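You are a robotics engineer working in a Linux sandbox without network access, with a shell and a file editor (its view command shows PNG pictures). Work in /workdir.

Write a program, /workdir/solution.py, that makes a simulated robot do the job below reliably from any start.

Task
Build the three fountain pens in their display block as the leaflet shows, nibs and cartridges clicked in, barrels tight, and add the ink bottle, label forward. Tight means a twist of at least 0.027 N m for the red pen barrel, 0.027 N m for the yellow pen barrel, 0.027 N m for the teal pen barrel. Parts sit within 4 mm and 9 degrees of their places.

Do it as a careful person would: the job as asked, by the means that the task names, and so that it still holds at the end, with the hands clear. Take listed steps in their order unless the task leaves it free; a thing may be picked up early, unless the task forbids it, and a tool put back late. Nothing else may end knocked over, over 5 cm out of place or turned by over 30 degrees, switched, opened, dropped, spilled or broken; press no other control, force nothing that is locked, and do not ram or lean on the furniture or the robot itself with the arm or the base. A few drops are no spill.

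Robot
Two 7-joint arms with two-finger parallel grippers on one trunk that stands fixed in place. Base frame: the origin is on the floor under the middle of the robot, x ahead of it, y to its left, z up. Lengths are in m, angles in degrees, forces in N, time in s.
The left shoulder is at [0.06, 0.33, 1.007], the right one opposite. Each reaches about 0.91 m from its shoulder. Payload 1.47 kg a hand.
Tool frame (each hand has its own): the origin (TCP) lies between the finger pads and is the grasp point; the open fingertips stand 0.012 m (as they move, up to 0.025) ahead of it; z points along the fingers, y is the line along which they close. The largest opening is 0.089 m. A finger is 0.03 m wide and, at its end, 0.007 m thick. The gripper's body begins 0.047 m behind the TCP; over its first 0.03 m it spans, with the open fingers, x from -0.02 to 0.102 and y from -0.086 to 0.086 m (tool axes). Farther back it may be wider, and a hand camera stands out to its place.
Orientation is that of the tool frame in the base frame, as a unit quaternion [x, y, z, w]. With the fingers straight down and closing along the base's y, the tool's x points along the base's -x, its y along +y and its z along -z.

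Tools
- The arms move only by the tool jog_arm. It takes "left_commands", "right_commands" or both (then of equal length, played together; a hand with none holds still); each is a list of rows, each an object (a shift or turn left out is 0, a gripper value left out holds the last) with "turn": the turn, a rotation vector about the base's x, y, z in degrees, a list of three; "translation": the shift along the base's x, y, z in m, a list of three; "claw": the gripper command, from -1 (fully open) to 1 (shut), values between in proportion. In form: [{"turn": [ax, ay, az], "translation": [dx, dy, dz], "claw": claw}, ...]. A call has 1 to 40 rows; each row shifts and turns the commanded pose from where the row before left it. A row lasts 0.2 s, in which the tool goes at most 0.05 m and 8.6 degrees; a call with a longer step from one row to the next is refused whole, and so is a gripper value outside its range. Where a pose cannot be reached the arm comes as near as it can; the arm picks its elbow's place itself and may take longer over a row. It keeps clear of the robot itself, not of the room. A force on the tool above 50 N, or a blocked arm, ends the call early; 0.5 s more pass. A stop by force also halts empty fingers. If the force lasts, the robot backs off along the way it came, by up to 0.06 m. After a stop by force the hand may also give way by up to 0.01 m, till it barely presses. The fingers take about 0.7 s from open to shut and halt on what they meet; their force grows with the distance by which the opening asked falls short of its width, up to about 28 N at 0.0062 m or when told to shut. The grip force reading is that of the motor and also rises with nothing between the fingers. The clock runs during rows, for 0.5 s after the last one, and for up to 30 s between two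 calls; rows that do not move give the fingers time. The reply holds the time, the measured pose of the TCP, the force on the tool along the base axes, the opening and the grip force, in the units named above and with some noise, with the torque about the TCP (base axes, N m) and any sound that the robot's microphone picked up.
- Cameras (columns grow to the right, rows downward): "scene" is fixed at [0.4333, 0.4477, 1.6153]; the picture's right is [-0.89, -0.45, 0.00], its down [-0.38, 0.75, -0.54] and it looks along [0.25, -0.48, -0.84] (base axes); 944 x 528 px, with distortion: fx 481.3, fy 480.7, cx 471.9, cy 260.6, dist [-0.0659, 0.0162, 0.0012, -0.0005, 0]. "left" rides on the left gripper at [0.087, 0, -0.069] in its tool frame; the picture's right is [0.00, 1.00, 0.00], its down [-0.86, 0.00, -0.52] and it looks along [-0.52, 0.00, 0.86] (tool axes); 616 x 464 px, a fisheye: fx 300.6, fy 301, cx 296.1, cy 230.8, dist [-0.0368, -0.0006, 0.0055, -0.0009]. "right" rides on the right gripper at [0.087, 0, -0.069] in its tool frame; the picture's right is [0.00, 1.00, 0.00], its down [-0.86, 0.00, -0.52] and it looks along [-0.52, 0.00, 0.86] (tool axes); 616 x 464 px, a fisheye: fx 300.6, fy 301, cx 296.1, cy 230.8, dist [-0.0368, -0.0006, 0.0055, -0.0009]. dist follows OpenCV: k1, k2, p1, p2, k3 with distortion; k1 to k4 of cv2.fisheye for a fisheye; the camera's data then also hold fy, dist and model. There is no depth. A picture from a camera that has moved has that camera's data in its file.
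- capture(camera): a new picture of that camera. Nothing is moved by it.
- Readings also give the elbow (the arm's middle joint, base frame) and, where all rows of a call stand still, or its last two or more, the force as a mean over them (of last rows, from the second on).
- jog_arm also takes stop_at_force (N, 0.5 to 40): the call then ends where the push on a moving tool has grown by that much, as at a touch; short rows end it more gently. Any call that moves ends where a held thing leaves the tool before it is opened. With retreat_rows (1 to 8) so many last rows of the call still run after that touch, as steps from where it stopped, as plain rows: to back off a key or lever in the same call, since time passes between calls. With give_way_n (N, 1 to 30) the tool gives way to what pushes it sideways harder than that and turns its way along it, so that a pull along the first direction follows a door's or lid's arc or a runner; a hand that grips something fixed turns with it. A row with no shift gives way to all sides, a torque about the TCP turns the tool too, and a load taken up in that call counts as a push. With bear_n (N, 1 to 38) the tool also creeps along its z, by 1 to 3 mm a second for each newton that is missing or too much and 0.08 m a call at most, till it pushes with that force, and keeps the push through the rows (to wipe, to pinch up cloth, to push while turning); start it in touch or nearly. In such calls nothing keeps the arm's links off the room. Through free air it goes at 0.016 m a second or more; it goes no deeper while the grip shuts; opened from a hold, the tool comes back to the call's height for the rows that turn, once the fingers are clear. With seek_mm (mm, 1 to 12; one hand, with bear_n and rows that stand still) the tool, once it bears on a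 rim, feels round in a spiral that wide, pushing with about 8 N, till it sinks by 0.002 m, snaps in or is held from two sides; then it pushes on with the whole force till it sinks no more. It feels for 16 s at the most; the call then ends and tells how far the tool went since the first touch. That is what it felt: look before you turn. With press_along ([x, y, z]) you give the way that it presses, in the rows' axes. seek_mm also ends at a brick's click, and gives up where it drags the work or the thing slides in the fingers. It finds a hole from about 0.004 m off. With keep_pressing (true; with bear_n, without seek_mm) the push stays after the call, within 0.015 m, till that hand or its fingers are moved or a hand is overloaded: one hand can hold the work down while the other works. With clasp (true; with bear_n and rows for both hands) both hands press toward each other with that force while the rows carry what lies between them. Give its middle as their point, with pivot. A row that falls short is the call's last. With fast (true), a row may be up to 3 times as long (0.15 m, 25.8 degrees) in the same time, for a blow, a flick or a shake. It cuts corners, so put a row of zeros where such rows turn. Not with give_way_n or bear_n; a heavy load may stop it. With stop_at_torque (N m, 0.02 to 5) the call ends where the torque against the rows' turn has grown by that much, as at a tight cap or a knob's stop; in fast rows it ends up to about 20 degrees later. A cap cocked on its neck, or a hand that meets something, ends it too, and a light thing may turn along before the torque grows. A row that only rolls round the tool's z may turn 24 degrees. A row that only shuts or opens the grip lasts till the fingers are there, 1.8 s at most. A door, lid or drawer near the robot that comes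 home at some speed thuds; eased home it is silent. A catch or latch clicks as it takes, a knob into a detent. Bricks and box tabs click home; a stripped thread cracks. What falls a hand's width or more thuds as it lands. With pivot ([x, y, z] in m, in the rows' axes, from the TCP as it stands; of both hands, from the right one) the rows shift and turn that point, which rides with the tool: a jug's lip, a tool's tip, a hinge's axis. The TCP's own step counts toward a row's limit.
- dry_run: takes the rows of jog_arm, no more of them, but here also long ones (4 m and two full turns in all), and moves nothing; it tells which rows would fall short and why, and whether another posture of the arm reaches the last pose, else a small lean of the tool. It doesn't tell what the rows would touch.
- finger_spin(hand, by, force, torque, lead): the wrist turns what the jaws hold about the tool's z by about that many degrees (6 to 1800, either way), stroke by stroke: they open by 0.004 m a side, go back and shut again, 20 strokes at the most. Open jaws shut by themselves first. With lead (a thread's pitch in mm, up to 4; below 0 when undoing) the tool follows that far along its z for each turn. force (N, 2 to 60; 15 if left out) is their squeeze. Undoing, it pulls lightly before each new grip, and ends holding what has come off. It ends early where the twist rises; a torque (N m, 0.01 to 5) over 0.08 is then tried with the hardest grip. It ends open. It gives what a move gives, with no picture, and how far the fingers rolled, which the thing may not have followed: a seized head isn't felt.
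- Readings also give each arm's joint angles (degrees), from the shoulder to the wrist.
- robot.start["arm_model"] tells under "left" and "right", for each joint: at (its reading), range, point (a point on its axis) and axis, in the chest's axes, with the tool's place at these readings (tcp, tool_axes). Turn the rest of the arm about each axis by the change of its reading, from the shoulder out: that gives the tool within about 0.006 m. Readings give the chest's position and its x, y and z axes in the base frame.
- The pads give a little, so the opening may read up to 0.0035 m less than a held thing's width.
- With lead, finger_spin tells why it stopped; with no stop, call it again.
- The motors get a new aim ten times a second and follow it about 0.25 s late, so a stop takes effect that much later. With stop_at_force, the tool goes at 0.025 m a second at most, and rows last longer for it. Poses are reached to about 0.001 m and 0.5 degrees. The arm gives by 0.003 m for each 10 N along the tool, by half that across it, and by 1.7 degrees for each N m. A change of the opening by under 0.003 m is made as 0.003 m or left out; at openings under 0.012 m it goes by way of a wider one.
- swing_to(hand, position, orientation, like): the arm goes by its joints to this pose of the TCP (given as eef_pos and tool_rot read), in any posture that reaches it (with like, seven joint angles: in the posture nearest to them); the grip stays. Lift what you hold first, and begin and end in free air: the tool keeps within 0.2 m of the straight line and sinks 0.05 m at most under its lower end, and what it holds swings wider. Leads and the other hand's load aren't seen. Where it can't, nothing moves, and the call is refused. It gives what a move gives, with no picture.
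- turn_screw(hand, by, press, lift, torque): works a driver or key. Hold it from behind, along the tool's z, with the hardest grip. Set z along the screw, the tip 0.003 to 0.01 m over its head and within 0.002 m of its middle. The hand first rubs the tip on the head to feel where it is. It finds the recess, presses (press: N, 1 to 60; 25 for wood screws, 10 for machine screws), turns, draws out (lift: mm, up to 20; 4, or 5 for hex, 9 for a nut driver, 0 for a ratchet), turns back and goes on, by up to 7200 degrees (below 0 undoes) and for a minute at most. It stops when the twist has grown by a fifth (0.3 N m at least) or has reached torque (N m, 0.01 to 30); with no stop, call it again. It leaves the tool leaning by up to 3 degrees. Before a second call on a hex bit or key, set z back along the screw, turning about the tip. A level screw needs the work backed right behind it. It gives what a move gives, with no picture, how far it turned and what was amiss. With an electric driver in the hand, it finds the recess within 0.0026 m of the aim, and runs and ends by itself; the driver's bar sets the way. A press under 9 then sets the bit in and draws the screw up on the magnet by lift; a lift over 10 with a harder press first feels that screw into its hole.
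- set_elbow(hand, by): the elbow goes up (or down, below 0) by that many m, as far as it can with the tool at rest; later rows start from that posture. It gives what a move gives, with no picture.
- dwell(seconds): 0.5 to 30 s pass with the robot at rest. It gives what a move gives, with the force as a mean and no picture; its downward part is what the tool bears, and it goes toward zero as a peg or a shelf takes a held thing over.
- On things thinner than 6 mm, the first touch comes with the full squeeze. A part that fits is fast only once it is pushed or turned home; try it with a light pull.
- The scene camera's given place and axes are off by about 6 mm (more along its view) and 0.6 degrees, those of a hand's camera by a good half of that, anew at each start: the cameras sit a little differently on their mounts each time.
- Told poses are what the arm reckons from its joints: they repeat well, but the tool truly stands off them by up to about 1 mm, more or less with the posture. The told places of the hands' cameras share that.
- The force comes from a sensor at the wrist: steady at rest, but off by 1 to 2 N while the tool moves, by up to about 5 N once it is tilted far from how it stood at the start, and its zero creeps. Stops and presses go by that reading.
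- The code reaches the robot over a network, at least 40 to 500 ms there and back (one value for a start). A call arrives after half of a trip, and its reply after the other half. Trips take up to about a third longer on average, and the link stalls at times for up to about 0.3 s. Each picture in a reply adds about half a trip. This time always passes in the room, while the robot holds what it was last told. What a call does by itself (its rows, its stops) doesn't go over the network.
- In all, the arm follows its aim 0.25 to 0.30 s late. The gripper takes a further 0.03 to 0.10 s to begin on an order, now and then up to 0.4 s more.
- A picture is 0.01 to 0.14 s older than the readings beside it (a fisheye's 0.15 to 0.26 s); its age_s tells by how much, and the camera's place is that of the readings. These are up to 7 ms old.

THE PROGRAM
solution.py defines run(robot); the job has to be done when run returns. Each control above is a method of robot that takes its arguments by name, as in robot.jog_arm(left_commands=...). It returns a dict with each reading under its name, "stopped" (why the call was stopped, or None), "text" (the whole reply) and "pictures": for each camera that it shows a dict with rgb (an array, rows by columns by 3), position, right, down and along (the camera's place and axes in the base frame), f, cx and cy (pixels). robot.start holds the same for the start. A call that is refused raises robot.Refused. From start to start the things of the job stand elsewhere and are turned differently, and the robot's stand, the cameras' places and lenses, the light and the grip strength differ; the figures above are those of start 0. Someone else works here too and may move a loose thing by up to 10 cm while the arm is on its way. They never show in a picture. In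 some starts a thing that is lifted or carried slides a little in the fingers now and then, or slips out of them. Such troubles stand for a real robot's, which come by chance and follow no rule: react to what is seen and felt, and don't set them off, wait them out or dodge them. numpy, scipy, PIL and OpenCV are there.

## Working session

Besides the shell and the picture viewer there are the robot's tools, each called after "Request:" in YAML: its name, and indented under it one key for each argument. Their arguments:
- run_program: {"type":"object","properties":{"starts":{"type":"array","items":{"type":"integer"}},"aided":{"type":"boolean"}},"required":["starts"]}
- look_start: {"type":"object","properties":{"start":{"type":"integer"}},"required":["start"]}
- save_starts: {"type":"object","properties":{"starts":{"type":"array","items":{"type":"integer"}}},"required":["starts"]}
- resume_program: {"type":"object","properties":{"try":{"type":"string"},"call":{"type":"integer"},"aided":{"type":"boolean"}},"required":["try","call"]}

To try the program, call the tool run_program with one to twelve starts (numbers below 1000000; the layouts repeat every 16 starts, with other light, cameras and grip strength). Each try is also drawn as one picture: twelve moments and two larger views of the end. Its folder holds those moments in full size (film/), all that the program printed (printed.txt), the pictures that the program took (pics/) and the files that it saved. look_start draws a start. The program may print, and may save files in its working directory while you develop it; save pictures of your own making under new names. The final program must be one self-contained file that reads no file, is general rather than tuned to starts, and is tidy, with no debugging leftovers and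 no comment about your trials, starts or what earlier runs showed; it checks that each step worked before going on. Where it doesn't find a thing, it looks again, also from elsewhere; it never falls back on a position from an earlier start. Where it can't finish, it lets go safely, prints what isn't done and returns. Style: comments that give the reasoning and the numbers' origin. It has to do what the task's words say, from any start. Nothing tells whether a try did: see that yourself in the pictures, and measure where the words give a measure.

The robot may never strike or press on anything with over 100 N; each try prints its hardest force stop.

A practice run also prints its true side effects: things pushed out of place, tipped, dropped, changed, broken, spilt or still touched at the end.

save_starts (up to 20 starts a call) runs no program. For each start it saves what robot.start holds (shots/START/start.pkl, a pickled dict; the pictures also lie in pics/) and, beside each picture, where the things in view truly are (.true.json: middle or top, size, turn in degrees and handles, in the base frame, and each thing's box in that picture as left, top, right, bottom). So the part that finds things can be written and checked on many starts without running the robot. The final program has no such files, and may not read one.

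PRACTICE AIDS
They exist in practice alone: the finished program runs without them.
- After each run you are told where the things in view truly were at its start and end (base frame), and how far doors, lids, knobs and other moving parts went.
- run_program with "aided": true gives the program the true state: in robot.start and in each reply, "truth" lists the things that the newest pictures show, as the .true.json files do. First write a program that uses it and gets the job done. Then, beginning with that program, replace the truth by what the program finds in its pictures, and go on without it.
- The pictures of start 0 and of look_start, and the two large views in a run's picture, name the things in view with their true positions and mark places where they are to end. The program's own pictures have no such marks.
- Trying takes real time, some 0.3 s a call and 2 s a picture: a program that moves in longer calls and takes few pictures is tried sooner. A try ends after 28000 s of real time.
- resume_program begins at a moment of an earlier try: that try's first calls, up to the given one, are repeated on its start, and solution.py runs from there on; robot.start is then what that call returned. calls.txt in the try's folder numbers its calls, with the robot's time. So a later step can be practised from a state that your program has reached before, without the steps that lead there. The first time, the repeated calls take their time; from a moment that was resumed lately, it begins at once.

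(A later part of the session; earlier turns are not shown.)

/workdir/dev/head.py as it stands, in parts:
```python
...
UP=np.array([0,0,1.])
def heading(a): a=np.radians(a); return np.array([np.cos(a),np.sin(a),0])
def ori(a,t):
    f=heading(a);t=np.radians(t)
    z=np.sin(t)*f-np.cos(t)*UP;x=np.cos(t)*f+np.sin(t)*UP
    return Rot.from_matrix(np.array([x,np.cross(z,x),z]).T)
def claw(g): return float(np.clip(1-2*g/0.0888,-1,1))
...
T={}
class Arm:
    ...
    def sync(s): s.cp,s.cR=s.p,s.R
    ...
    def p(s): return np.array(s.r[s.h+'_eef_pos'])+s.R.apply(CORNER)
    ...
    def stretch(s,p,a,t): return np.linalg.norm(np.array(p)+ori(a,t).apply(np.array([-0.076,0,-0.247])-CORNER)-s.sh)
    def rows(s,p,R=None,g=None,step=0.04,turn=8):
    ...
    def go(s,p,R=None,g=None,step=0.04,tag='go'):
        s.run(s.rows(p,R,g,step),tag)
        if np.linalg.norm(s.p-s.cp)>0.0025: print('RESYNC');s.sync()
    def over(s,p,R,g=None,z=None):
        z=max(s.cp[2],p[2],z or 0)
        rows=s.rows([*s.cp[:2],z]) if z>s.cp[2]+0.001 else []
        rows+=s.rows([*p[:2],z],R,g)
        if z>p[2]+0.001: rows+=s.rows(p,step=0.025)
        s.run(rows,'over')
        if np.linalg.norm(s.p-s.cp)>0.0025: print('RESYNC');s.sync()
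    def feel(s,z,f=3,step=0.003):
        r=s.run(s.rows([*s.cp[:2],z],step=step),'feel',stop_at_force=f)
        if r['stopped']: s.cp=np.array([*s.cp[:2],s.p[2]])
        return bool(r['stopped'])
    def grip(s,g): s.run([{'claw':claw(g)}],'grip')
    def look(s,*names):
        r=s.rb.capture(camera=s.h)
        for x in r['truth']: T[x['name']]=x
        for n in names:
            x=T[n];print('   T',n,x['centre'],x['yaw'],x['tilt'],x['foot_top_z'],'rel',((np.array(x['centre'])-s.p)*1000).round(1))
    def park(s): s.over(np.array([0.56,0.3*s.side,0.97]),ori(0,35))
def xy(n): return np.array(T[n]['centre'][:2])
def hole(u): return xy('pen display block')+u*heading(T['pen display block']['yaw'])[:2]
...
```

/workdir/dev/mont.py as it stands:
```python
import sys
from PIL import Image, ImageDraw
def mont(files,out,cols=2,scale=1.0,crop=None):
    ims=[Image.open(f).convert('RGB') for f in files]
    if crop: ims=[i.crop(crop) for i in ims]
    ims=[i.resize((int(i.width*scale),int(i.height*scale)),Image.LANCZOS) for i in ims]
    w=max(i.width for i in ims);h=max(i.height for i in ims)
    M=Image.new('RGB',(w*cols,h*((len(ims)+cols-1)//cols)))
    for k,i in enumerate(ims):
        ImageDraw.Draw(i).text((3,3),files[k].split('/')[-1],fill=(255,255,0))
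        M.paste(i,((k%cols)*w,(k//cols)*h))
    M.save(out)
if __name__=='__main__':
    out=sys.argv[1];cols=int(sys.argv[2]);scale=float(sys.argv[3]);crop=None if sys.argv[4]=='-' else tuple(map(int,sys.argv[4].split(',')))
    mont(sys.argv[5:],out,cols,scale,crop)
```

```bash
cd /workdir; tail -3 runs/019_start1/calls.txt; cat > dev/exp5.py <<'E'
def run(robot):
    L,Rt=Arm(robot,'left'),Arm(robot,'right');L.look();Rt.look()
    U={'red':-0.09,'yellow':-0.03,'teal':0.03}
    for col in ('teal','yellow','red'):
        n=col+' pen barrel';H=np.array([*hole(U[col]),0.873]);print('===== screw',n)
        a=min((L,Rt),key=lambda a:np.linalg.norm(H-a.sh));o=(Rt if a is L else L)
        if o.p[2]<0.95: o.park()
        az=a.az(H);t=45;half=max(k for k in range(0,49,4) if a.stretch(H,az+k,t)<0.63 or k==0);print('half',half)
        a.over(H+0.045*UP,ori(az+half,t),0.028);a.look(n);H[:2]=xy(n);a.go(H,step=0.015)
        for i in range(int(1080/(2*half))+3):
            a.run([{'claw':claw(0.0115)}]+a.rows(H-0.0004*UP,ori(az-half,t))+[{}],'stroke');m=a.M
            a.grip(0.028);print('   twist',(m-a.M).round(2))
            if i%4==0 or i>1080/(2*half)-2: a.look(n,col+' pen cap')
            H[2]-=0.0015*2*half/360 if H[2]>0.8685 else 0
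            a.run(a.rows(H,ori(az+half,t)),'back')
        a.go(H+0.045*UP);a.look(n,col+' pen cap','pen display block')
    a=Rt;L.park();n='square ink bottle';print('=====',n)
    t=45;a.over(np.array([*xy(n),0.83]),ori(T[n]['yaw']+90,t),0.06,z=0.92);a.look(n)
    a.go([*xy(n),0.82]);a.feel(0.766,4,0.005);a.grip(0);a.go([*a.cp[:2],0.83],step=0.015);a.look(n)
    az=T['pen display block']['yaw']+90;H=hole(0.085)
    a.over(np.array([*(H-0.07*heading(az)[:2]),0.83]),ori(az,t));a.go([*H,0.81],step=0.01);a.look(n)
    a.feel(0.77,3,0.002);a.look(n);a.grip(0.043);a.go([*a.cp[:2],0.83],step=0.01);a.look(n);a.go(a.cp-0.08*heading(az));a.park();robot.capture(camera='scene')
E
cat dev/head.py dev/exp5.py > solution.py
```

```text
253 319.2 s jog_arm
254 320.3 s jog_arm
255 320.3 s capture
```

Request:
resume_program:
  try: "019_start1"
  call: 255
  aided: true

```text
start 1: the program ran to its end; ended at 726 s after 203 calls; force stops 0; side effects: none; picture: runs/020_start1/film.png
truly, at the start (base frame, m): pen display block middle [0.791, -0.009, 0.756], turned -78.0 degrees; red pen cap middle [0.643, 0.234, 0.775], turned -103.0 degrees; yellow pen cap middle [0.63, 0.176, 0.775], turned -103.0 degrees; teal pen cap middle [0.657, 0.292, 0.775], turned -103.0 degrees; square ink bottle middle [0.607, -0.105, 0.77], turned -72.0 degrees; red nib unit middle [0.57, 0.19, 0.785], turned -103.0 degrees; red ink cartridge middle [0.671, -0.316, 0.769], turned -85.0 degrees; red pen barrel middle [0.725, -0.251, 0.785], turned -85.0 degrees; yellow nib unit middle [0.597, 0.306, 0.785], turned -103.0 degrees; yellow ink cartridge middle [0.666, -0.256, 0.769], turned -85.0 degrees; yellow pen barrel middle [0.731, -0.311, 0.785], turned -85.0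 degrees; teal nib unit middle [0.583, 0.248, 0.785], turned -103.0 degrees; teal ink cartridge middle [0.661, -0.196, 0.769], turned -85.0 degrees; teal pen barrel middle [0.72, -0.191, 0.785], turned -85.0 degrees; pen parts rack middle [0.696, -0.254, 0.75], turned -85.0 degrees
truly, at the end (base frame, m): pen display block middle [0.791, -0.009, 0.756], turned -78.0 degrees; red pen cap middle [0.772, 0.079, 0.781], turned -85.0 degrees; yellow pen cap middle [0.783, 0.021, 0.781], turned -81.0 degrees; teal pen cap middle [0.796, -0.039, 0.781], turned -84.0 degrees; square ink bottle middle [0.809, -0.092, 0.78], turned -78.0 degrees; red nib unit middle [0.773, 0.079, 0.808], turned -86.0 degrees; red pen barrel middle [0.773, 0.079, 0.858], turned -70.0 degrees; yellow nib unit middle [0.785, 0.021, 0.808], turned -82.0 degrees; yellow pen barrel middle [0.785, 0.021, 0.858], turned -64.0 degrees; teal nib unit middle [0.798, -0.038, 0.808], turned -87.0 degrees; teal pen barrel middle [0.798, -0.038, 0.858], turned -82.0 degrees; pen parts rack middle [0.615, 0.241, 0.765], turned -103.0 degrees; pen parts rack middle [0.696, -0.254, 0.75], turned -85.0 degrees
 17.7  -88.1 -161.9]
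over l 700.7 p [0.5595 0.2994 0.9703] e [-0.5 -0.6  0.3] F [-0.6  0.1  0.7] M [ 0.   -0.01 -0.02] g 0.0279 0.1 q [ 22 -15 -19 141 -20  19  19]   1.6s
===== square ink bottle
over r 704.5 p [ 0.6074 -0.1052  0.8301] e [ 0.4 -0.2  0.1] F [1.  0.2 0.4] M [-0.06  0.16  0.01] g 0.0597 0.1 q [ -16   24   34  120 -124    9  114]   2.3s
   T square ink bottle [0.607, -0.105, 0.77] -72.0 0 [0.74, 0.801] rel [ -0.4   0.2 -60.1]
go r 705.5 p [ 0.6076 -0.1048  0.821 ] e [0.6 0.2 1. ] F [ 1.3 -0.1  0.5] M [-0.03  0.19  0.04] g 0.0597 0.1 q [ -17   25   35  119 -126   10  115]   0.9s
feel r 708.3 p [ 0.607  -0.1045  0.7667] e [-0.   0.5  0.7] F [1.  0.1 0.5] M [-0.06  0.17  0.02] g 0.0597 0.1 q [ -18   34   38  119 -137   18  122]   3.1s
grip r 709.9 p [ 0.6069 -0.1047  0.7669] e [-0.1  0.3  0.9] F [ 1.1 -0.1  0.6] M [-0.04  0.17  0.04] g 0.0351 28.1 q [ -18   34   38  119 -137   18  122]   1.6s
go r 711.5 p [ 0.6068 -0.1049  0.8303] e [-0.2  0.1  0.3] F [ 0.9 -0.2 -0.8] M [-0.01  0.13  0.03] g 0.0351 27.7 q [ -17   24   36  120 -123   10  112]   1.9s
   T square ink bottle [0.608, -0.105, 0.834] -72.0 0 [0.804, 0.865] rel [ 1.2 -0.1  3.7]
over r 713.2 p [ 0.7399 -0.1064  0.83  ] e [-0.3  0.2  0. ] F [ 0.9  0.2 -0.8] M [-0.04  0.13  0.  ] g 0.0351 27.4 q [ -7  41  25  96 -91  12  80]   1.7s
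go r 715.4 p [ 0.8085 -0.0919  0.8102] e [-0.2  0.2  0.2] F [ 0.9 -0.1 -0.3] M [-0.03  0.17  0.02] g 0.0351 27.6 q [ -5  56  28  78 -79  16  62]   3.4s
   T square ink bottle [0.81, -0.093, 0.814] -77.0 0 [0.784, 0.845] rel [ 1.5 -1.1  3.8]
feel r 717.9 p [ 0.8089 -0.0925  0.7962] e [ 0.2 -0.4 26.2] F [ 0.7 -0.3 -0.3] M [-0.02  0.21  0.04] g 0.0351 28.4 q [ -4  57  27  77 -81  15  64] STOP  4.3s
   T square ink bottle [0.81, -0.093, 0.8] -77.0 0 [0.77, 0.831] rel [ 1.1 -0.5  3.8]
grip r 719.1 p [ 0.8089 -0.0926  0.7974] e [ 0.2 -0.5  1.2] F [ 1.1 -0.2  0.3] M [-0.01  0.16  0.03] g 0.0432 0.0 q [ -4  57  27  77 -81  15  64]   1.7s
go r 720.5 p [ 0.8091 -0.0928  0.8302] e [ 0.4 -0.7  0.2] F [ 1.2 -0.1  0.3] M [-0.02  0.17  0.03] g 0.0432 0.1 q [ -6  54  30  79 -76  17  59]   1.7s
   T square ink bottle [0.809, -0.092, 0.78] -78.0 0 [0.75, 0.811] rel [ -0.1   0.8 -50.2]
go r 722.0 p [ 0.7312 -0.1088  0.831 ] e [ 0.8 -0.1  1. ] F [1.2 0.  0.5] M [-0.04  0.18  0.02] g 0.0432 0.1 q [ -5  38  22  98 -92  10  82]   1.3s
over r 725.7 p [ 0.5607 -0.3001  0.9707] e [ 0.7 -0.1  0.7] F [ 1.  -0.1  0.4] M [-0.02  0.17  0.  ] g 0.0432 0.0 q [-35 -18  39 141  24  20 -14]   3.3s
```

```bash
cd /workdir; grep -E "=====|half|twist|T |stroke|RESYNC" runs/020_start1/printed.txt | cut -c1-170 | sed 's/ q \[[^]]*\]//' | head -150
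```

```text
===== screw teal pen barrel
half 36
   T teal pen barrel [0.798, -0.038, 0.863] -76.0 0 [0.823, 0.903] rel [  1.3   0.5 -54.5]
stroke r 327.2 p [ 0.7978 -0.0384  0.8724] e [-0.2 -0.4 -0.2] F [ 0.5 -0.5  0.2] M [-0.05  0.09  0.01] g 0.0156 9.0   6.6s
   twist [-0.03  0.    0.01]
   T teal pen barrel [0.797, -0.039, 0.862] -148.0 0 [0.822, 0.902] rel [ -0.8  -0.4 -10.5]
   T teal pen cap [0.796, -0.039, 0.781] -85.0 0 [0.75, 0.812] rel [ -1.8  -0.4 -91.5]
stroke r 333.8 p [ 0.7978 -0.0379  0.8729] e [-0.2  0.1  0.6] F [ 0.4 -0.2  0.6] M [0.01 0.11 0.01] g 0.0159 11.6   6.4s
   twist [ 0.01 -0.02  0.  ]
stroke r 340.5 p [ 0.798  -0.0385  0.8729] e [-0.  -0.5  0.9] F [ 0.5 -0.5  0.6] M [-0.05  0.12  0.  ] g 0.0159 11.0   6.3s
   twist [-0.01 -0.02  0.04]
stroke r 347.2 p [ 0.798  -0.0386  0.8725] e [ 0.  -0.6  0.8] F [ 0.5 -0.5  0.5] M [-0.04  0.1   0.  ] g 0.0156 11.7   7.2s
   twist [-0.02 -0.07  0.04]
stroke r 354.2 p [ 0.7979 -0.0381  0.8725] e [-0.1 -0.1  1.1] F [ 0.4 -0.3  0.5] M [0.   0.07 0.01] g 0.0159 11.9   5.4s
   twist [ 0.02 -0.07  0.03]
   T teal pen barrel [0.797, -0.038, 0.861] -70.0 0 [0.821, 0.901] rel [ -0.8   0.  -11.4]
   T teal pen cap [0.795, -0.039, 0.781] -85.0 0 [0.75, 0.812] rel [ -2.8  -1.  -91.4]
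stroke r 361.0 p [ 0.7978 -0.0383  0.8724] e [-0.2 -0.3  1.3] F [ 0.6 -0.4  0.3] M [-0.03  0.15  0.  ] g 0.0156 11.2   5.3s
   twist [-0.03  0.04  0.  ]
stroke r 367.8 p [ 0.7981 -0.0386  0.8727] e [ 0.1 -0.6  1.9] F [ 0.8 -0.4  0.5] M [-0.12  0.1  -0.04] g 0.0156 11.3   11.1s
   twist [-0.07 -0.03  0.  ]
stroke r 374.7 p [ 0.7978 -0.0384  0.8721] e [-0.2 -0.4  1.6] F [ 0.3 -0.3  0.4] M [-0.01  0.11  0.01] g 0.0159 11.6   6.8s
   twist [-0.02 -0.01  0.  ]
stroke r 381.3 p [ 0.7977 -0.0383  0.8724] e [-0.3 -0.3  2.2] F [ 0.5 -0.4  0.3] M [-0.06  0.09  0.  ] g 0.0156 10.5   8.4s
   twist [-0.04 -0.03  0.01]
   T teal pen barrel [0.797, -0.038, 0.86] 4.0 0 [0.82, 0.9] rel [ -0.6   0.3 -12.4]
   T teal pen cap [0.795, -0.039, 0.781] -85.0 0 [0.75, 0.812] rel [ -2.6  -0.7 -91.4]
stroke r 389.5 p [ 0.7982 -0.0381  0.872 ] e [ 0.2 -0.1  2.1] F [ 0.4 -0.3  0.2] M [-0.08  0.08 -0.01] g 0.0156 10.9   8.6s
   twist [-0.05 -0.01  0.01]
stroke r 396.2 p [ 0.7977 -0.0382  0.8722] e [-0.3 -0.2  2.6] F [ 0.3 -0.3  0.4] M [-0.03  0.09  0.  ] g 0.0159 11.8   9.3s
   twist [-0.03  0.01  0.  ]
stroke r 402.8 p [ 0.7982 -0.0385  0.8727] e [ 0.2 -0.5  3.4] F [0.5 0.1 0.7] M [-0.07  0.1  -0.04] g 0.0156 10.5   6.9s
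   twist [-0.03 -0.01 -0.01]
stroke r 409.7 p [ 0.7978 -0.0386  0.8723] e [-0.2 -0.6  3.3] F [ 0.3 -0.1  0.6] M [-0.03  0.1  -0.01] g 0.0156 11.2   6.2s
   twist [-0.02 -0.02  0.  ]
   T teal pen barrel [0.796, -0.039, 0.859] 85.0 0 [0.819, 0.899] rel [ -1.8  -0.4 -13.2]
   T teal pen cap [0.795, -0.039, 0.781] -85.0 0 [0.75, 0.812] rel [ -2.8  -0.4 -91.2]
stroke r 416.3 p [ 0.7976 -0.0386  0.8723] e [-0.4 -0.6  3.6] F [0.5 0.  0.5] M [-0.02  0.12 -0.01] g 0.0159 11.8   6.6s
   twist [0.01 0.03 0.01]
stroke r 423.0 p [ 0.7979 -0.0384  0.8726] e [-0.1 -0.4  4.2] F [ 0.4 -0.3  0.9] M [-0.01  0.15  0.  ] g 0.0156 10.2   7.6s
   twist [-0.01  0.05  0.  ]
   T teal pen barrel [0.797, -0.039, 0.858] -57.0 0 [0.818, 0.898] rel [ -0.9  -0.6 -14.6]
   T teal pen cap [0.795, -0.039, 0.781] -85.0 0 [0.75, 0.812] rel [ -2.9  -0.6 -91.6]
stroke r 429.8 p [ 0.798  -0.0388  0.8729] e [-0.  -0.8  4.8] F [ 0.6 -0.9  2.8] M [-0.06  0.11  0.05] g 0.0156 9.9   6.9s
   twist [-0.05  0.03  0.04]
   T teal pen barrel [0.797, -0.038, 0.858] -83.0 0 [0.818, 0.898] rel [ -0.3  -0.  -14.8]
   T teal pen cap [0.795, -0.039, 0.781] -85.0 0 [0.75, 0.812] rel [ -2.3  -1.  -91.8]
stroke r 436.6 p [ 0.7978 -0.038   0.8736] e [-0.2 -0.   5.8] F [ 0.8 -0.7  2.5] M [0.02 0.09 0.05] g 0.0144 5.2   5.7s
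   twist [ 0.05 -0.01  0.06]
   T teal pen barrel [0.797, -0.038, 0.858] -82.0 0 [0.818, 0.898] rel [ -0.7   0.3 -14.4]
   T teal pen cap [0.796, -0.039, 0.781] -84.0 0 [0.75, 0.812] rel [ -1.7  -0.7 -91.4]
stroke r 443.3 p [ 0.7977 -0.0387  0.8734] e [-0.3 -0.7  5.6] F [ 0.8 -0.6  2.6] M [-0.02  0.09  0.02] g 0.0144 5.3   7.2s
   twist [-0.02 -0.02  0.02]
   T teal pen barrel [0.798, -0.038, 0.858] -82.0 0 [0.818, 0.898] rel [  0.6   0.7 -14. ]
   T teal pen cap [0.796, -0.039, 0.781] -84.0 0 [0.75, 0.812] rel [ -1.4  -0.3 -91. ]
RESYNC
   T teal pen barrel [0.798, -0.038, 0.858] -82.0 0 [0.818, 0.898] rel [  0.2   0.1 -59.4]
   T teal pen cap [0.796, -0.039, 0.781] -84.0 0 [0.75, 0.812] rel [  -1.8   -0.9 -136.4]
   T pen display block [0.791, -0.009, 0.756] -78.0 0 [0.74, 0.772] rel [  -6.8   29.1 -161.4]
===== screw yellow pen barrel
half 40
   T yellow pen barrel [0.785, 0.021, 0.863] -60.0 0 [0.823, 0.903] rel [  0.3   0.3 -54.5]
stroke l 460.6 p [0.7842 0.0213 0.8726] e [-0.8  0.3  0. ] F [-1.3  0.3  0.3] M [ 0.03 -0.12  0.12] g 0.0156 9.2   10.0s
   twist [-0.03  0.01 -0.02]
   T yellow pen barrel [0.784, 0.021, 0.862] -139.0 1 [0.822, 0.903] rel [ -0.3  -0.2 -10.6]
   T yellow pen cap [0.783, 0.02, 0.781] -84.0 1 [0.75, 0.812] rel [ -1.3  -1.2 -91.6]
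stroke l 469.3 p [0.7845 0.0211 0.8728] e [-0.5  0.1  0.6] F [-1.5  0.6  0.2] M [ 0.07 -0.14  0.13] g 0.0159 12.2   8.0s
   twist [ 0.02 -0.02  0.01]
stroke l 476.9 p [0.7844 0.0226 0.8721] e [-0.6  1.6  0.2] F [-1.8  0.1  0.7] M [ 0.06 -0.13  0.16] g 0.0159 11.0   7.3s
   twist [0.05 0.02 0.03]
stroke l 484.8 p [0.7841 0.021  0.873 ] e [-0.9  0.   1.4] F [-1.5  0.3  0.5] M [ 0.1  -0.09  0.12] g 0.0156 10.2   12.1s
   twist [0.08 0.02 0.01]
stroke l 491.7 p [0.7841 0.0213 0.8732] e [-0.9  0.3  1.9] F [-1.4 -0.3  0.3] M [ 0.01 -0.1   0.12] g 0.0159 11.7   10.0s
   twist [-0.07  0.03 -0.03]
   T yellow pen barrel [0.785, 0.021, 0.861] -98.0 0 [0.821, 0.901] rel [  0.8  -0.3 -12.2]
   T yellow pen cap [0.784, 0.02, 0.781] -85.0 0 [0.75, 0.812] rel [ -0.2  -1.3 -92.2]
stroke l 498.8 p [0.7843 0.0216 0.8728] e [-0.7  0.6  1.9] F [-1.7  0.6  0.5] M [ 0.12 -0.17  0.17] g 0.0159 11.0   11.2s
   twist [ 0.09 -0.02  0.03]
stroke l 505.9 p [0.7844 0.0218 0.8729] e [-0.6  0.8  2.3] F [-1.7  0.2  0.5] M [ 0.04 -0.14  0.15] g 0.0156 10.0   8.6s
   twist [-0.01  0.01 -0.01]
stroke l 513.0 p [0.7845 0.0223 0.8723] e [-0.5  1.3  2.1] F [-1.6  0.4  0.3] M [ 0.06 -0.13  0.13] g 0.0159 11.9   8.0s
   twist [ 0.03 -0.01  0.  ]
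stroke l 520.1 p [0.7847 0.0218 0.8727] e [-0.3  0.8  2.8] F [-1.5  0.2  0.5] M [ 0.06 -0.13  0.13] g 0.0156 10.7   7.3s
   twist [ 0.    0.01 -0.02]
   T yellow pen barrel [0.785, 0.021, 0.86] -52.0 0 [0.82, 0.9] rel [  0.3  -0.8 -12.7]
   T yellow pen cap [0.784, 0.02, 0.781] -84.0 0 [0.75, 0.812] rel [ -0.7  -1.8 -91.7]
stroke l 527.2 p [0.7842 0.0221 0.8727] e [-0.8  1.1  3.1] F [-1.8  0.1  0.5] M [ 0.05 -0.15  0.16] g 0.0156 10.9   7.1s
   twist [-0.01  0.02 -0.01]
stroke l 534.3 p [0.7845 0.022  0.8725] e [-0.5  1.   3.3] F [-1.7  0.1  0.4] M [ 0.1  -0.14  0.16] g 0.0159 11.5   6.6s
   twist [0.05 0.01 0.01]
stroke l 542.8 p [0.7842 0.0221 0.8726] e [-0.8  1.1  3.7] F [-1.7  0.1  0.4] M [ 0.04 -0.15  0.15] g 0.0156 10.1   9.4s
   twist [-0.02  0.   -0.01]
stroke l 549.8 p [0.7847 0.0224 0.8731] e [-0.3  1.4  4.5] F [-1.9  0.2  0.7] M [ 0.07 -0.15  0.16] g 0.0159 11.2   10.0s
   twist [ 0.04 -0.01  0.02]
   T yellow pen barrel [0.785, 0.021, 0.858] -10.0 1 [0.818, 0.899] rel [  0.4  -0.8 -15.1]
   T yellow pen cap [0.784, 0.02, 0.781] -84.0 1 [0.75, 0.812] rel [ -0.6  -1.8 -92.1]
stroke l 558.4 p [0.7839 0.0218 0.872 ] e [-1.1  0.8  3.7] F [-2.  -0.6 -1.4] M [ 0.07 -0.14  0.25] g 0.0156 10.8   10.2s
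   twist [0.   0.02 0.08]
   T yellow pen barrel [0.784, 0.02, 0.858] -67.0 0 [0.818, 0.898] rel [  0.2  -1.6 -15.1]
   T yellow pen cap [0.783, 0.02, 0.781] -84.0 0 [0.75, 0.812] rel [ -0.8  -1.6 -92.1]
stroke l 566.2 p [0.7844 0.022  0.8736] e [-0.6  1.   5.6] F [-1.5 -0.5  3. ] M [ 0.02 -0.13  0.19] g 0.0144 7.4   5.8s
   twist [0.02 0.03 0.05]
   T yellow pen barrel [0.784, 0.021, 0.858] -64.0 0 [0.818, 0.898] rel [ -0.4  -1.  -14.4]
   T yellow pen cap [0.783, 0.021, 0.781] -80.0 0 [0.75, 0.812] rel [ -1.4  -1.  -91.4]
stroke l 573.4 p [0.7848 0.0214 0.8735] e [-0.2  0.4  5.6] F [-1.8 -0.5  3. ] M [ 0.03 -0.13  0.19] g 0.0144 6.1   6.2s
   twist [-0.02 -0.01  0.06]
   T yellow pen barrel [0.785, 0.021, 0.858] -64.0 0 [0.818, 0.898] rel [  0.5  -1.4 -14.6]
   T yellow pen cap [0.783, 0.02, 0.781] -81.0 0 [0.75, 0.812] rel [ -1.5  -2.4 -91.6]
RESYNC
   T yellow pen barrel [0.784, 0.021, 0.858] -64.0 0 [0.818, 0.898] rel [ -0.1  -0.9 -59.7]
   T yellow pen cap [0.783, 0.021, 0.781] -81.0 0 [0.75, 0.812] rel [  -1.1   -0.9 -136.7]
   T pen display block [0.791, -0.009, 0.756] -78.0 0 [0.74, 0.772] rel [   6.9  -30.9 -161.7]
===== screw red pen barrel
half 48
   T red pen barrel [0.773, 0.079, 0.863] -62.0 0 [0.823, 0.903] rel [  0.7   0.5 -55.4]
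stroke l 584.8 p [0.7728 0.0789 0.8727] e [-0.2 -0.1  0.1] F [-1.8  0.1  0.5] M [ 0.07 -0.15  0.17] g 0.0159 10.2   9.5s
   twist [0.02 0.   0.  ]
   T red pen barrel [0.772, 0.079, 0.862] -158.0 0 [0.822, 0.902] rel [ -0.7   0.4 -10.7]
   T red pen cap [0.771, 0.079, 0.781] -85.0 0 [0.75, 0.812] rel [ -1.7   0.4 -91.7]
stroke l 592.6 p [0.7735 0.0787 0.8728] e [ 0.5 -0.3  0.6] F [-1.5  0.2  0.9] M [ 0.04 -0.16  0.15] g 0.0159 10.6   10.4s
   twist [-0.01 -0.01 -0.01]
stroke l 600.6 p [0.7733 0.0789 0.8733] e [ 0.3 -0.1  1.5] F [-2.1  0.6  0.7] M [ 0.13 -0.11  0.17] g 0.0156 11.0   9.1s
   twist [ 0.06  0.05 -0.01]
stroke l 608.3 p [0.7736 0.0789 0.8733] e [ 0.6 -0.1  1.9] F [-1.8  0.4  0.3] M [ 0.06 -0.15  0.16] g 0.0156 11.0   10.7s
   twist [0.02 0.   0.  ]
stroke l 616.2 p [0.7732 0.079  0.873 ] e [0.2 0.  2. ] F [-1.8  0.3  0.5] M [ 0.04 -0.2   0.18] g 0.0156 10.8   9.5s
   twist [ 0.   -0.06  0.03]
   T red pen barrel [0.773, 0.079, 0.861] -176.0 0 [0.821, 0.901] rel [ -0.3   0.1 -11.9]
   T red pen cap [0.772, 0.079, 0.781] -85.0 0 [0.75, 0.812] rel [ -1.3   0.1 -91.9]
stroke l 624.0 p [0.7737 0.0787 0.8728] e [ 0.7 -0.3  2.2] F [-1.6  0.5  0.6] M [ 0.09 -0.14  0.15] g 0.0156 11.1   8.8s
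   twist [ 0.04  0.03 -0.04]
stroke l 631.9 p [0.7735 0.0789 0.873 ] e [ 0.5 -0.1  2.8] F [-1.7 -0.1  0.5] M [ 0.04 -0.15  0.17] g 0.0159 11.8   9.1s
   twist [-0.01  0.    0.01]
stroke l 639.7 p [0.7732 0.0789 0.873 ] e [ 0.2 -0.1  3.2] F [-1.7  0.5  0.6] M [ 0.05 -0.11  0.14] g 0.0159 11.1   7.1s
   twist [-0.01  0.03 -0.02]
stroke l 647.7 p [0.7736 0.0787 0.8728] e [ 0.6 -0.3  3.4] F [-1.7  0.3  0.5] M [ 0.05 -0.14  0.15] g 0.0156 10.3   8.0s
   twist [-0.01  0.04 -0.04]
   T red pen barrel [0.773, 0.079, 0.859] 164.0 0 [0.819, 0.899] rel [ -0.6   0.3 -13.9]
   T red pen cap [0.771, 0.079, 0.781] -85.0 0 [0.75, 0.812] rel [ -2.6   0.3 -91.9]
stroke l 657.2 p [0.7734 0.0784 0.8733] e [ 0.4 -0.6  4.3] F [-1.7  0.3  0.7] M [ 0.14 -0.13  0.17] g 0.0156 10.9   9.9s
   twist [0.08 0.01 0.  ]
stroke l 666.6 p [0.7739 0.0787 0.8738] e [ 0.9 -0.3  5.2] F [-1.8  0.4  0.3] M [ 0.07 -0.12  0.15] g 0.0156 11.0   11.7s
   twist [0.04 0.02 0.  ]
   T red pen barrel [0.774, 0.079, 0.858] -24.0 0 [0.818, 0.898] rel [ -0.    0.5 -15.7]
   T red pen cap [0.772, 0.079, 0.781] -84.0 0 [0.75, 0.812] rel [ -2.    0.5 -92.7]
stroke l 675.0 p [0.7738 0.079  0.8732] e [ 0.8 -0.   5. ] F [-1.7 -0.6  0.6] M [ 0.04 -0.12  0.24] g 0.0159 11.1   7.4s
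   twist [-0.03 -0.02  0.1 ]
   T red pen barrel [0.773, 0.08, 0.858] -70.0 0 [0.818, 0.898] rel [ -0.9   1.2 -15.3]
   T red pen cap [0.772, 0.079, 0.781] -85.0 0 [0.75, 0.812] rel [ -1.9   0.2 -92.3]
stroke l 683.6 p [0.7737 0.0788 0.8737] e [ 0.7 -0.2  5.9] F [-1.4 -0.5  3.1] M [ 0.05 -0.15  0.19] g 0.0144 6.9   7.1s
```

View /workdir/runs/020_start1/film.png

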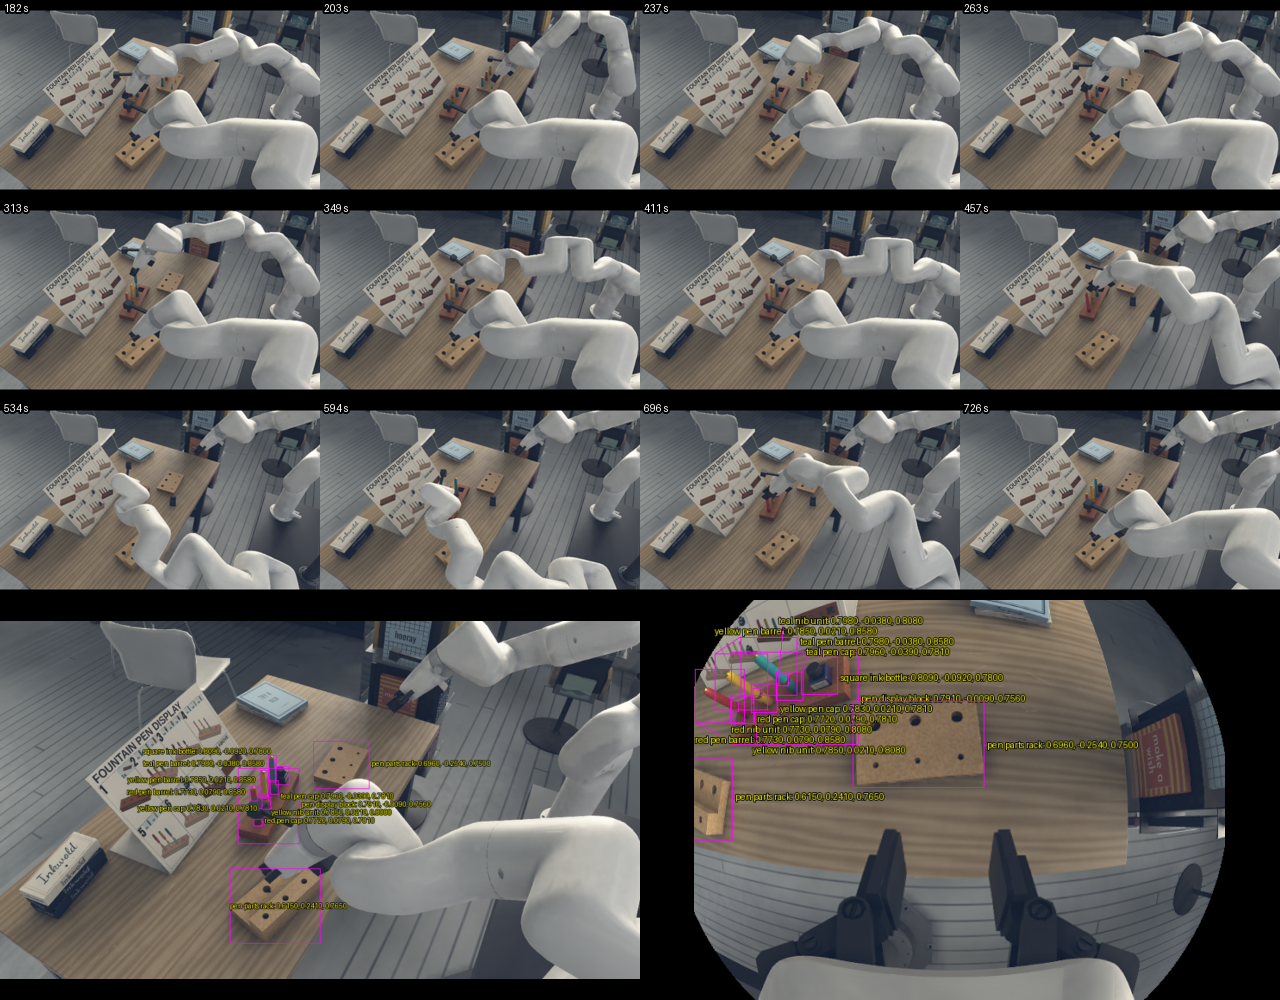

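```bash
cd /workdir; tail -1 runs/020_start1/calls.txt; ls runs/020_start1 runs/020_start1/pics | head -20; cat > dev/exp6.py <<'E'
def run(robot):
    L,Rt=Arm(robot,'left'),Arm(robot,'right');L.look()
    a=L
    for d in (0.00004,0.00006,0.000004,0.00014):
        p=a.p;a.run([{'translation':[0,0,d]}]*40,'tiny');print(d*40*1000,((a.p-p)*1000).round(1))
    for d in (0.04,0.06,0.14):
        R=a.R;a.run([{'turn':[0,0,d]}]*40,'tiny');print(d*40,(a.R*R.inv()).as_rotvec(degrees=True).round(2))
    a.sync()
    n='red pen barrel';H=np.array([*xy(n),0.873]);az=a.az(H)
    a.over(H+0.045*UP,ori(az,45),0.028);a.look(n)
    for z in (0.892,0.887,0.882,0.877,0.872,0.867,0.862,0.857):
        a.go([*H[:2],z],step=0.01);a.grip(0.010);a.grip(0.028)
    a.go([*H[:2],0.865]);a.grip(0.010)
    Rt.over(np.array([0.70,-0.12,0.90]),ori(60,60),0.08);Rt.look()
    Rt.over(np.array([0.70,-0.12,0.86]),ori(70,75),0.08);Rt.look()
E
cat dev/head.py dev/exp6.py > solution.py
```

```text
458 725.8 s capture
runs/020_start1:
calls.txt
film
film.png
pics
printed.txt
solution.py

runs/020_start1/pics:
294_right.json
294_right.png
295_left.json
295_left.png
296_right.json
296_right.png
298_right.json
298_right.png
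302_right.json
302_right.png
317_right.json
```

Request:
resume_program:
  try: "020_start1"
  call: 458
  aided: true

```text
start 1: the program ran to its end; ended at 821 s after 40 calls; force stops 0; side effects: wj pen red barrel is still touched; picture: runs/021_start1/film.png
truly, at the start (base frame, m): pen display block middle [0.791, -0.009, 0.756], turned -78.0 degrees; red pen cap middle [0.643, 0.234, 0.775], turned -103.0 degrees; yellow pen cap middle [0.63, 0.176, 0.775], turned -103.0 degrees; teal pen cap middle [0.657, 0.292, 0.775], turned -103.0 degrees; square ink bottle middle [0.607, -0.105, 0.77], turned -72.0 degrees; red nib unit middle [0.57, 0.19, 0.785], turned -103.0 degrees; red ink cartridge middle [0.671, -0.316, 0.769], turned -85.0 degrees; red pen barrel middle [0.725, -0.251, 0.785], turned -85.0 degrees; yellow nib unit middle [0.597, 0.306, 0.785], turned -103.0 degrees; yellow ink cartridge middle [0.666, -0.256, 0.769], turned -85.0 degrees; yellow pen barrel middle [0.731, -0.311, 0.785], turned -85.0 degrees; teal nib unit middle [0.583, 0.248, 0.785], turned -103.0 degrees; teal ink cartridge middle [0.661, -0.196, 0.769], turned -85.0 degrees; teal pen barrel middle [0.72, -0.191, 0.785], turned -85.0 degrees; pen parts rack middle [0.696, -0.254, 0.75], turned -85.0 degrees
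truly, at the end (base frame, m): pen display block middle [0.791, -0.009, 0.756], turned -78.0 degrees; red pen cap middle [0.772, 0.079, 0.781], turned -83.0 degrees; yellow pen cap middle [0.783, 0.021, 0.781], turned -81.0 degrees; teal pen cap middle [0.796, -0.039, 0.781], turned -84.0 degrees; square ink bottle middle [0.809, -0.092, 0.78], turned -78.0 degrees; red nib unit middle [0.773, 0.079, 0.808], turned -84.0 degrees; red pen barrel middle [0.773, 0.079, 0.858], turned -68.0 degrees; yellow nib unit middle [0.785, 0.021, 0.808], turned -82.0 degrees; yellow pen barrel middle [0.785, 0.021, 0.858], turned -64.0 degrees; teal nib unit middle [0.798, -0.038, 0.808], turned -87.0 degrees; teal pen barrel middle [0.798, -0.038, 0.858], turned -82.0 degrees; pen parts rack middle [0.696, -0.254, 0.75], turned -85.0 degrees; leaflet middle [0.997, 0.103, 0.873], turned -84.0 degrees; pen parts rack middle [0.615, 0.241, 0.765], turned -103.0 degrees
.0156 13.9 q [18 38  1 96 -7  2  6]   1.3s
grip l 801.2 p [0.773  0.0787 0.8773] e [ 0.  -0.3  0.3] F [-1.3  0.   0.4] M [ 0.03 -0.09  0.05] g 0.0276 0.0 q [18 38  1 96 -7  2  6]   1.2s
go l 802.1 p [0.773  0.0782 0.8721] e [ 0.  -0.8  0.1] F [-1.4  0.1  0.6] M [ 0.03 -0.07  0.03] g 0.0276 0.0 q [18 38  1 96 -7  1  6]   1.0s
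grip l 803.1 p [0.7731 0.0782 0.8722] e [ 0.1 -0.8  0.2] F [-1.2  0.1  0.8] M [ 0.03 -0.05  0.03] g 0.0156 14.3 q [18 38  1 96 -7  1  6]   2.6s
grip l 804.1 p [0.7731 0.0782 0.8722] e [ 0.1 -0.8  0.2] F [-1.3  0.   0.5] M [ 0.04 -0.08  0.05] g 0.0279 0.1 q [18 38  1 96 -7  1  6]   2.3s
go l 805.0 p [0.7731 0.0782 0.8672] e [ 0.1 -0.8  0.2] F [-1.  -0.1  0.4] M [ 0.04 -0.05  0.04] g 0.0279 0.1 q [18 39  1 96 -7  0  6]   1.1s
grip l 806.0 p [0.773  0.0784 0.8672] e [ 0.  -0.6  0.2] F [-1.1 -0.1  0.4] M [ 0.05 -0.06  0.06] g 0.0156 13.7 q [18 39  1 96 -7  0  6]   2.1s
grip l 807.0 p [0.773  0.0784 0.8672] e [ 0.  -0.6  0.2] F [-1.3 -0.1  0.2] M [ 0.04 -0.1   0.06] g 0.0279 0.1 q [18 39  1 96 -7  0  6]   2.1s
go l 807.8 p [0.7732 0.0782 0.8619] e [ 0.2 -0.8 -0.1] F [-0.8  0.   0.6] M [ 0.04 -0.01  0.03] g 0.0279 0.0 q [18 39  1 96 -7  0  6]   1.1s
grip l 809.1 p [0.7733 0.0783 0.8621] e [ 0.3 -0.7  0.1] F [-0.8  0.   0.9] M [0.05 0.   0.03] g 0.0156 13.7 q [18 39  1 96 -7  0  6]   2.8s
grip l 810.1 p [0.7733 0.0783 0.8621] e [ 0.3 -0.7  0.1] F [-1.1  0.1  0.5] M [ 0.02 -0.05  0.03] g 0.0279 0.0 q [18 39  1 96 -7  0  6]   1.8s
go l 810.9 p [0.7731 0.0781 0.8567] e [ 0.1 -0.9 -0.3] F [-1.1 -0.1  0.5] M [ 0.04 -0.06  0.05] g 0.0279 0.1 q [18 40  1 96 -7 -1  6]   1.6s
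grip l 811.9 p [0.7731 0.0783 0.8568] e [ 0.1 -0.7 -0.2] F [-1.2  0.3  0.8] M [ 0.08 -0.07  0.05] g 0.0156 14.0 q [18 40  0 96 -7 -1  6]   2.1s
grip l 813.0 p [0.7731 0.0783 0.8568] e [ 0.1 -0.7 -0.2] F [-1.3 -0.2  0.4] M [ 0.05 -0.08  0.06] g 0.0279 0.1 q [18 40  0 96 -7 -1  6]   2.0s
go l 813.8 p [0.7732 0.0784 0.8649] e [ 0.2 -0.6 -0.1] F [-1.  -0.2  0.3] M [ 0.05 -0.07  0.06] g 0.0279 0.0 q [18 39  1 96 -7  0  6]   0.6s
grip l 814.8 p [0.7732 0.0784 0.8649] e [ 0.2 -0.6 -0.1] F [-1.2  0.1  0.5] M [ 0.02 -0.06  0.04] g 0.0156 14.0 q [18 39  1 96 -7  0  6]   1.5s
over r 818.0 p [ 0.7    -0.1195  0.8995] e [-0.   0.5 -0.5] F [ 1.3 -0.2  0.7] M [-0.09  0.15  0.14] g 0.0801 0.1 q [ -14   28   26  106   79   34 -119]   6.2s
over r 820.6 p [ 0.6996 -0.1204  0.8602] e [-0.4 -0.4  0.2] F [ 0.8 -0.2  0.5] M [-0.08  0.06  0.11] g 0.0801 0.1 q [ -22   42   27  100   83   53 -137]   7.6s
```

```bash
cd /workdir; cut -c1-150 runs/021_start1/printed.txt | sed 's/ q \[.*//' ; ls runs/021_start1/pics
```

```text
tiny l 734.6 p [0.5599 0.299  0.9703] e [0. 0. 0.] F [-0.5 -0.3  0.5] M [ 0.05 -0.01  0.02] g 0.0279 0.2
1.6 [0. 0. 0.]
tiny l 743.2 p [0.5599 0.299  0.974 ] e [0.  0.  3.7] F [-0.8 -0.1  0.3] M [ 0.03 -0.07  0.  ] g 0.0279 0.0
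2.4000000000000004 [0.  0.  3.7]
tiny l 751.8 p [0.5599 0.299  0.974 ] e [0.  0.  3.7] F [-0.8  0.1  0.4] M [ 0.   -0.06 -0.01] g 0.0279 0.1
0.15999999999999998 [0. 0. 0.]
tiny l 760.5 p [0.5598 0.2992 0.9778] e [-0.1  0.2  7.5] F [-0.6 -0.1  0.3] M [ 0.02 -0.04  0.  ] g 0.0279 0.2
5.599999999999999 [-0.1  0.2  3.8]
tiny l 769.1 p [0.5598 0.2991 0.9778] e [-0.1  0.1  7.5] F [-0.8  0.1  0.4] M [ 0.   -0.05 -0.01] g 0.0279 0.0
1.6 [ 0.03 -0.    1.45]
tiny l 777.7 p [0.5599 0.2987 0.9787] e [ 0.1 -0.3  8.4] F [-0.5  0.2  0.2] M [-0.01 -0.03 -0.03] g 0.0279 0.1
2.4 [-0.06 -0.    2.5 ]
tiny l 786.4 p [0.5597 0.2998 0.9779] e [-0.2  0.8  7.6] F [-0.4  0.   0.1] M [ 0.03 -0.03  0.  ] g 0.0279 0.0
5.6000000000000005 [ 0.07 -0.1   5.55]
over l 789.2 p [0.7726 0.0781 0.9188] e [-0.4 -0.9  0.8] F [-1.3  0.   0.6] M [ 0.03 -0.07  0.04] g 0.0279 0.0
   T red pen barrel [0.773, 0.079, 0.858] -70.0 0 [0.818, 0.898] rel [  0.4   0.9 -60.8]
go l 790.5 p [0.7729 0.0785 0.8921] e [-0.1 -0.5  0.1] F [-1.  -0.1  0.5] M [ 0.04 -0.05  0.04] g 0.0279 0.0
grip l 791.6 p [0.7729 0.0785 0.8923] e [-0.1 -0.5  0.3] F [-1.2 -0.3  0.6] M [ 0.06 -0.07  0.07] g 0.0108 1.8
grip l 792.6 p [0.7728 0.0785 0.8922] e [-0.2 -0.5  0.2] F [-1.3 -0.1  0.5] M [ 0.05 -0.07  0.06] g 0.0276 0.0
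go l 793.4 p [0.7727 0.0785 0.8872] e [-0.3 -0.5  0.2] F [-1.1  0.   0.6] M [ 0.04 -0.05  0.04] g 0.0276 0.1
grip l 794.4 p [0.7727 0.0785 0.8873] e [-0.3 -0.5  0.3] F [-1.1 -0.2  0.5] M [ 0.03 -0.06  0.05] g 0.0141 10.6
grip l 795.5 p [0.7727 0.0786 0.8873] e [-0.3 -0.4  0.3] F [-1.2  0.1  0.7] M [ 0.03 -0.04  0.03] g 0.0279 0.1
go l 796.3 p [0.7727 0.0784 0.8824] e [-0.3 -0.6  0.4] F [-1.2 -0.1  0.5] M [ 0.04 -0.07  0.04] g 0.0279 0.0
grip l 797.3 p [0.7727 0.0784 0.8824] e [-0.3 -0.6  0.4] F [-1.2  0.1  0.7] M [ 0.03 -0.05  0.03] g 0.0144 10.0
grip l 798.4 p [0.7727 0.0784 0.8824] e [-0.3 -0.6  0.4] F [-1.3 -0.1  0.3] M [ 0.04 -0.1   0.06] g 0.0276 0.0
go l 799.2 p [0.7729 0.0787 0.877 ] e [-0.1 -0.3 -0. ] F [-1.4  0.1  0.5] M [ 0.02 -0.09  0.03] g 0.0276 0.0
grip l 800.2 p [0.773  0.0787 0.8774] e [ 0.  -0.3  0.4] F [-1.2 -0.1  0.8] M [ 0.05 -0.09  0.06] g 0.0156 13.9
grip l 801.2 p [0.773  0.0787 0.8773] e [ 0.  -0.3  0.3] F [-1.3  0.   0.4] M [ 0.03 -0.09  0.05] g 0.0276 0.0
go l 802.1 p [0.773  0.0782 0.8721] e [ 0.  -0.8  0.1] F [-1.4  0.1  0.6] M [ 0.03 -0.07  0.03] g 0.0276 0.0
grip l 803.1 p [0.7731 0.0782 0.8722] e [ 0.1 -0.8  0.2] F [-1.2  0.1  0.8] M [ 0.03 -0.05  0.03] g 0.0156 14.3
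grip l 804.1 p [0.7731 0.0782 0.8722] e [ 0.1 -0.8  0.2] F [-1.3  0.   0.5] M [ 0.04 -0.08  0.05] g 0.0279 0.1
go l 805.0 p [0.7731 0.0782 0.8672] e [ 0.1 -0.8  0.2] F [-1.  -0.1  0.4] M [ 0.04 -0.05  0.04] g 0.0279 0.1
grip l 806.0 p [0.773  0.0784 0.8672] e [ 0.  -0.6  0.2] F [-1.1 -0.1  0.4] M [ 0.05 -0.06  0.06] g 0.0156 13.7
grip l 807.0 p [0.773  0.0784 0.8672] e [ 0.  -0.6  0.2] F [-1.3 -0.1  0.2] M [ 0.04 -0.1   0.06] g 0.0279 0.1
go l 807.8 p [0.7732 0.0782 0.8619] e [ 0.2 -0.8 -0.1] F [-0.8  0.   0.6] M [ 0.04 -0.01  0.03] g 0.0279 0.0
grip l 809.1 p [0.7733 0.0783 0.8621] e [ 0.3 -0.7  0.1] F [-0.8  0.   0.9] M [0.05 0.   0.03] g 0.0156 13.7
grip l 810.1 p [0.7733 0.0783 0.8621] e [ 0.3 -0.7  0.1] F [-1.1  0.1  0.5] M [ 0.02 -0.05  0.03] g 0.0279 0.0
go l 810.9 p [0.7731 0.0781 0.8567] e [ 0.1 -0.9 -0.3] F [-1.1 -0.1  0.5] M [ 0.04 -0.06  0.05] g 0.0279 0.1
grip l 811.9 p [0.7731 0.0783 0.8568] e [ 0.1 -0.7 -0.2] F [-1.2  0.3  0.8] M [ 0.08 -0.07  0.05] g 0.0156 14.0
grip l 813.0 p [0.7731 0.0783 0.8568] e [ 0.1 -0.7 -0.2] F [-1.3 -0.2  0.4] M [ 0.05 -0.08  0.06] g 0.0279 0.1
go l 813.8 p [0.7732 0.0784 0.8649] e [ 0.2 -0.6 -0.1] F [-1.  -0.2  0.3] M [ 0.05 -0.07  0.06] g 0.0279 0.0
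grip l 814.8 p [0.7732 0.0784 0.8649] e [ 0.2 -0.6 -0.1] F [-1.2  0.1  0.5] M [ 0.02 -0.06  0.04] g 0.0156 14.0
over r 818.0 p [ 0.7    -0.1195  0.8995] e [-0.   0.5 -0.5] F [ 1.3 -0.2  0.7] M [-0.09  0.15  0.14] g 0.0801 0.1
over r 820.6 p [ 0.6996 -0.1204  0.8602] e [-0.4 -0.4  0.2] F [ 0.8 -0.2  0.5] M [-0.08  0.06  0.11] g 0.0801 0.1
514_scene.json
514_scene.png
515_left.json
515_left.png
525_left.json
525_left.png
554_right.json
554_right.png
556_right.json
556_right.png
```

```bash
cd /workdir; P=runs/021_start1/pics; python3 dev/mont.py /tmp/m1.png 2 1.5 - $P/554_right.png $P/556_right.png $P/525_left.png runs/020_start1/pics/$(ls runs/020_start1/pics | grep right.png | tail -4 | head -1)
```

```text
(no output)
```

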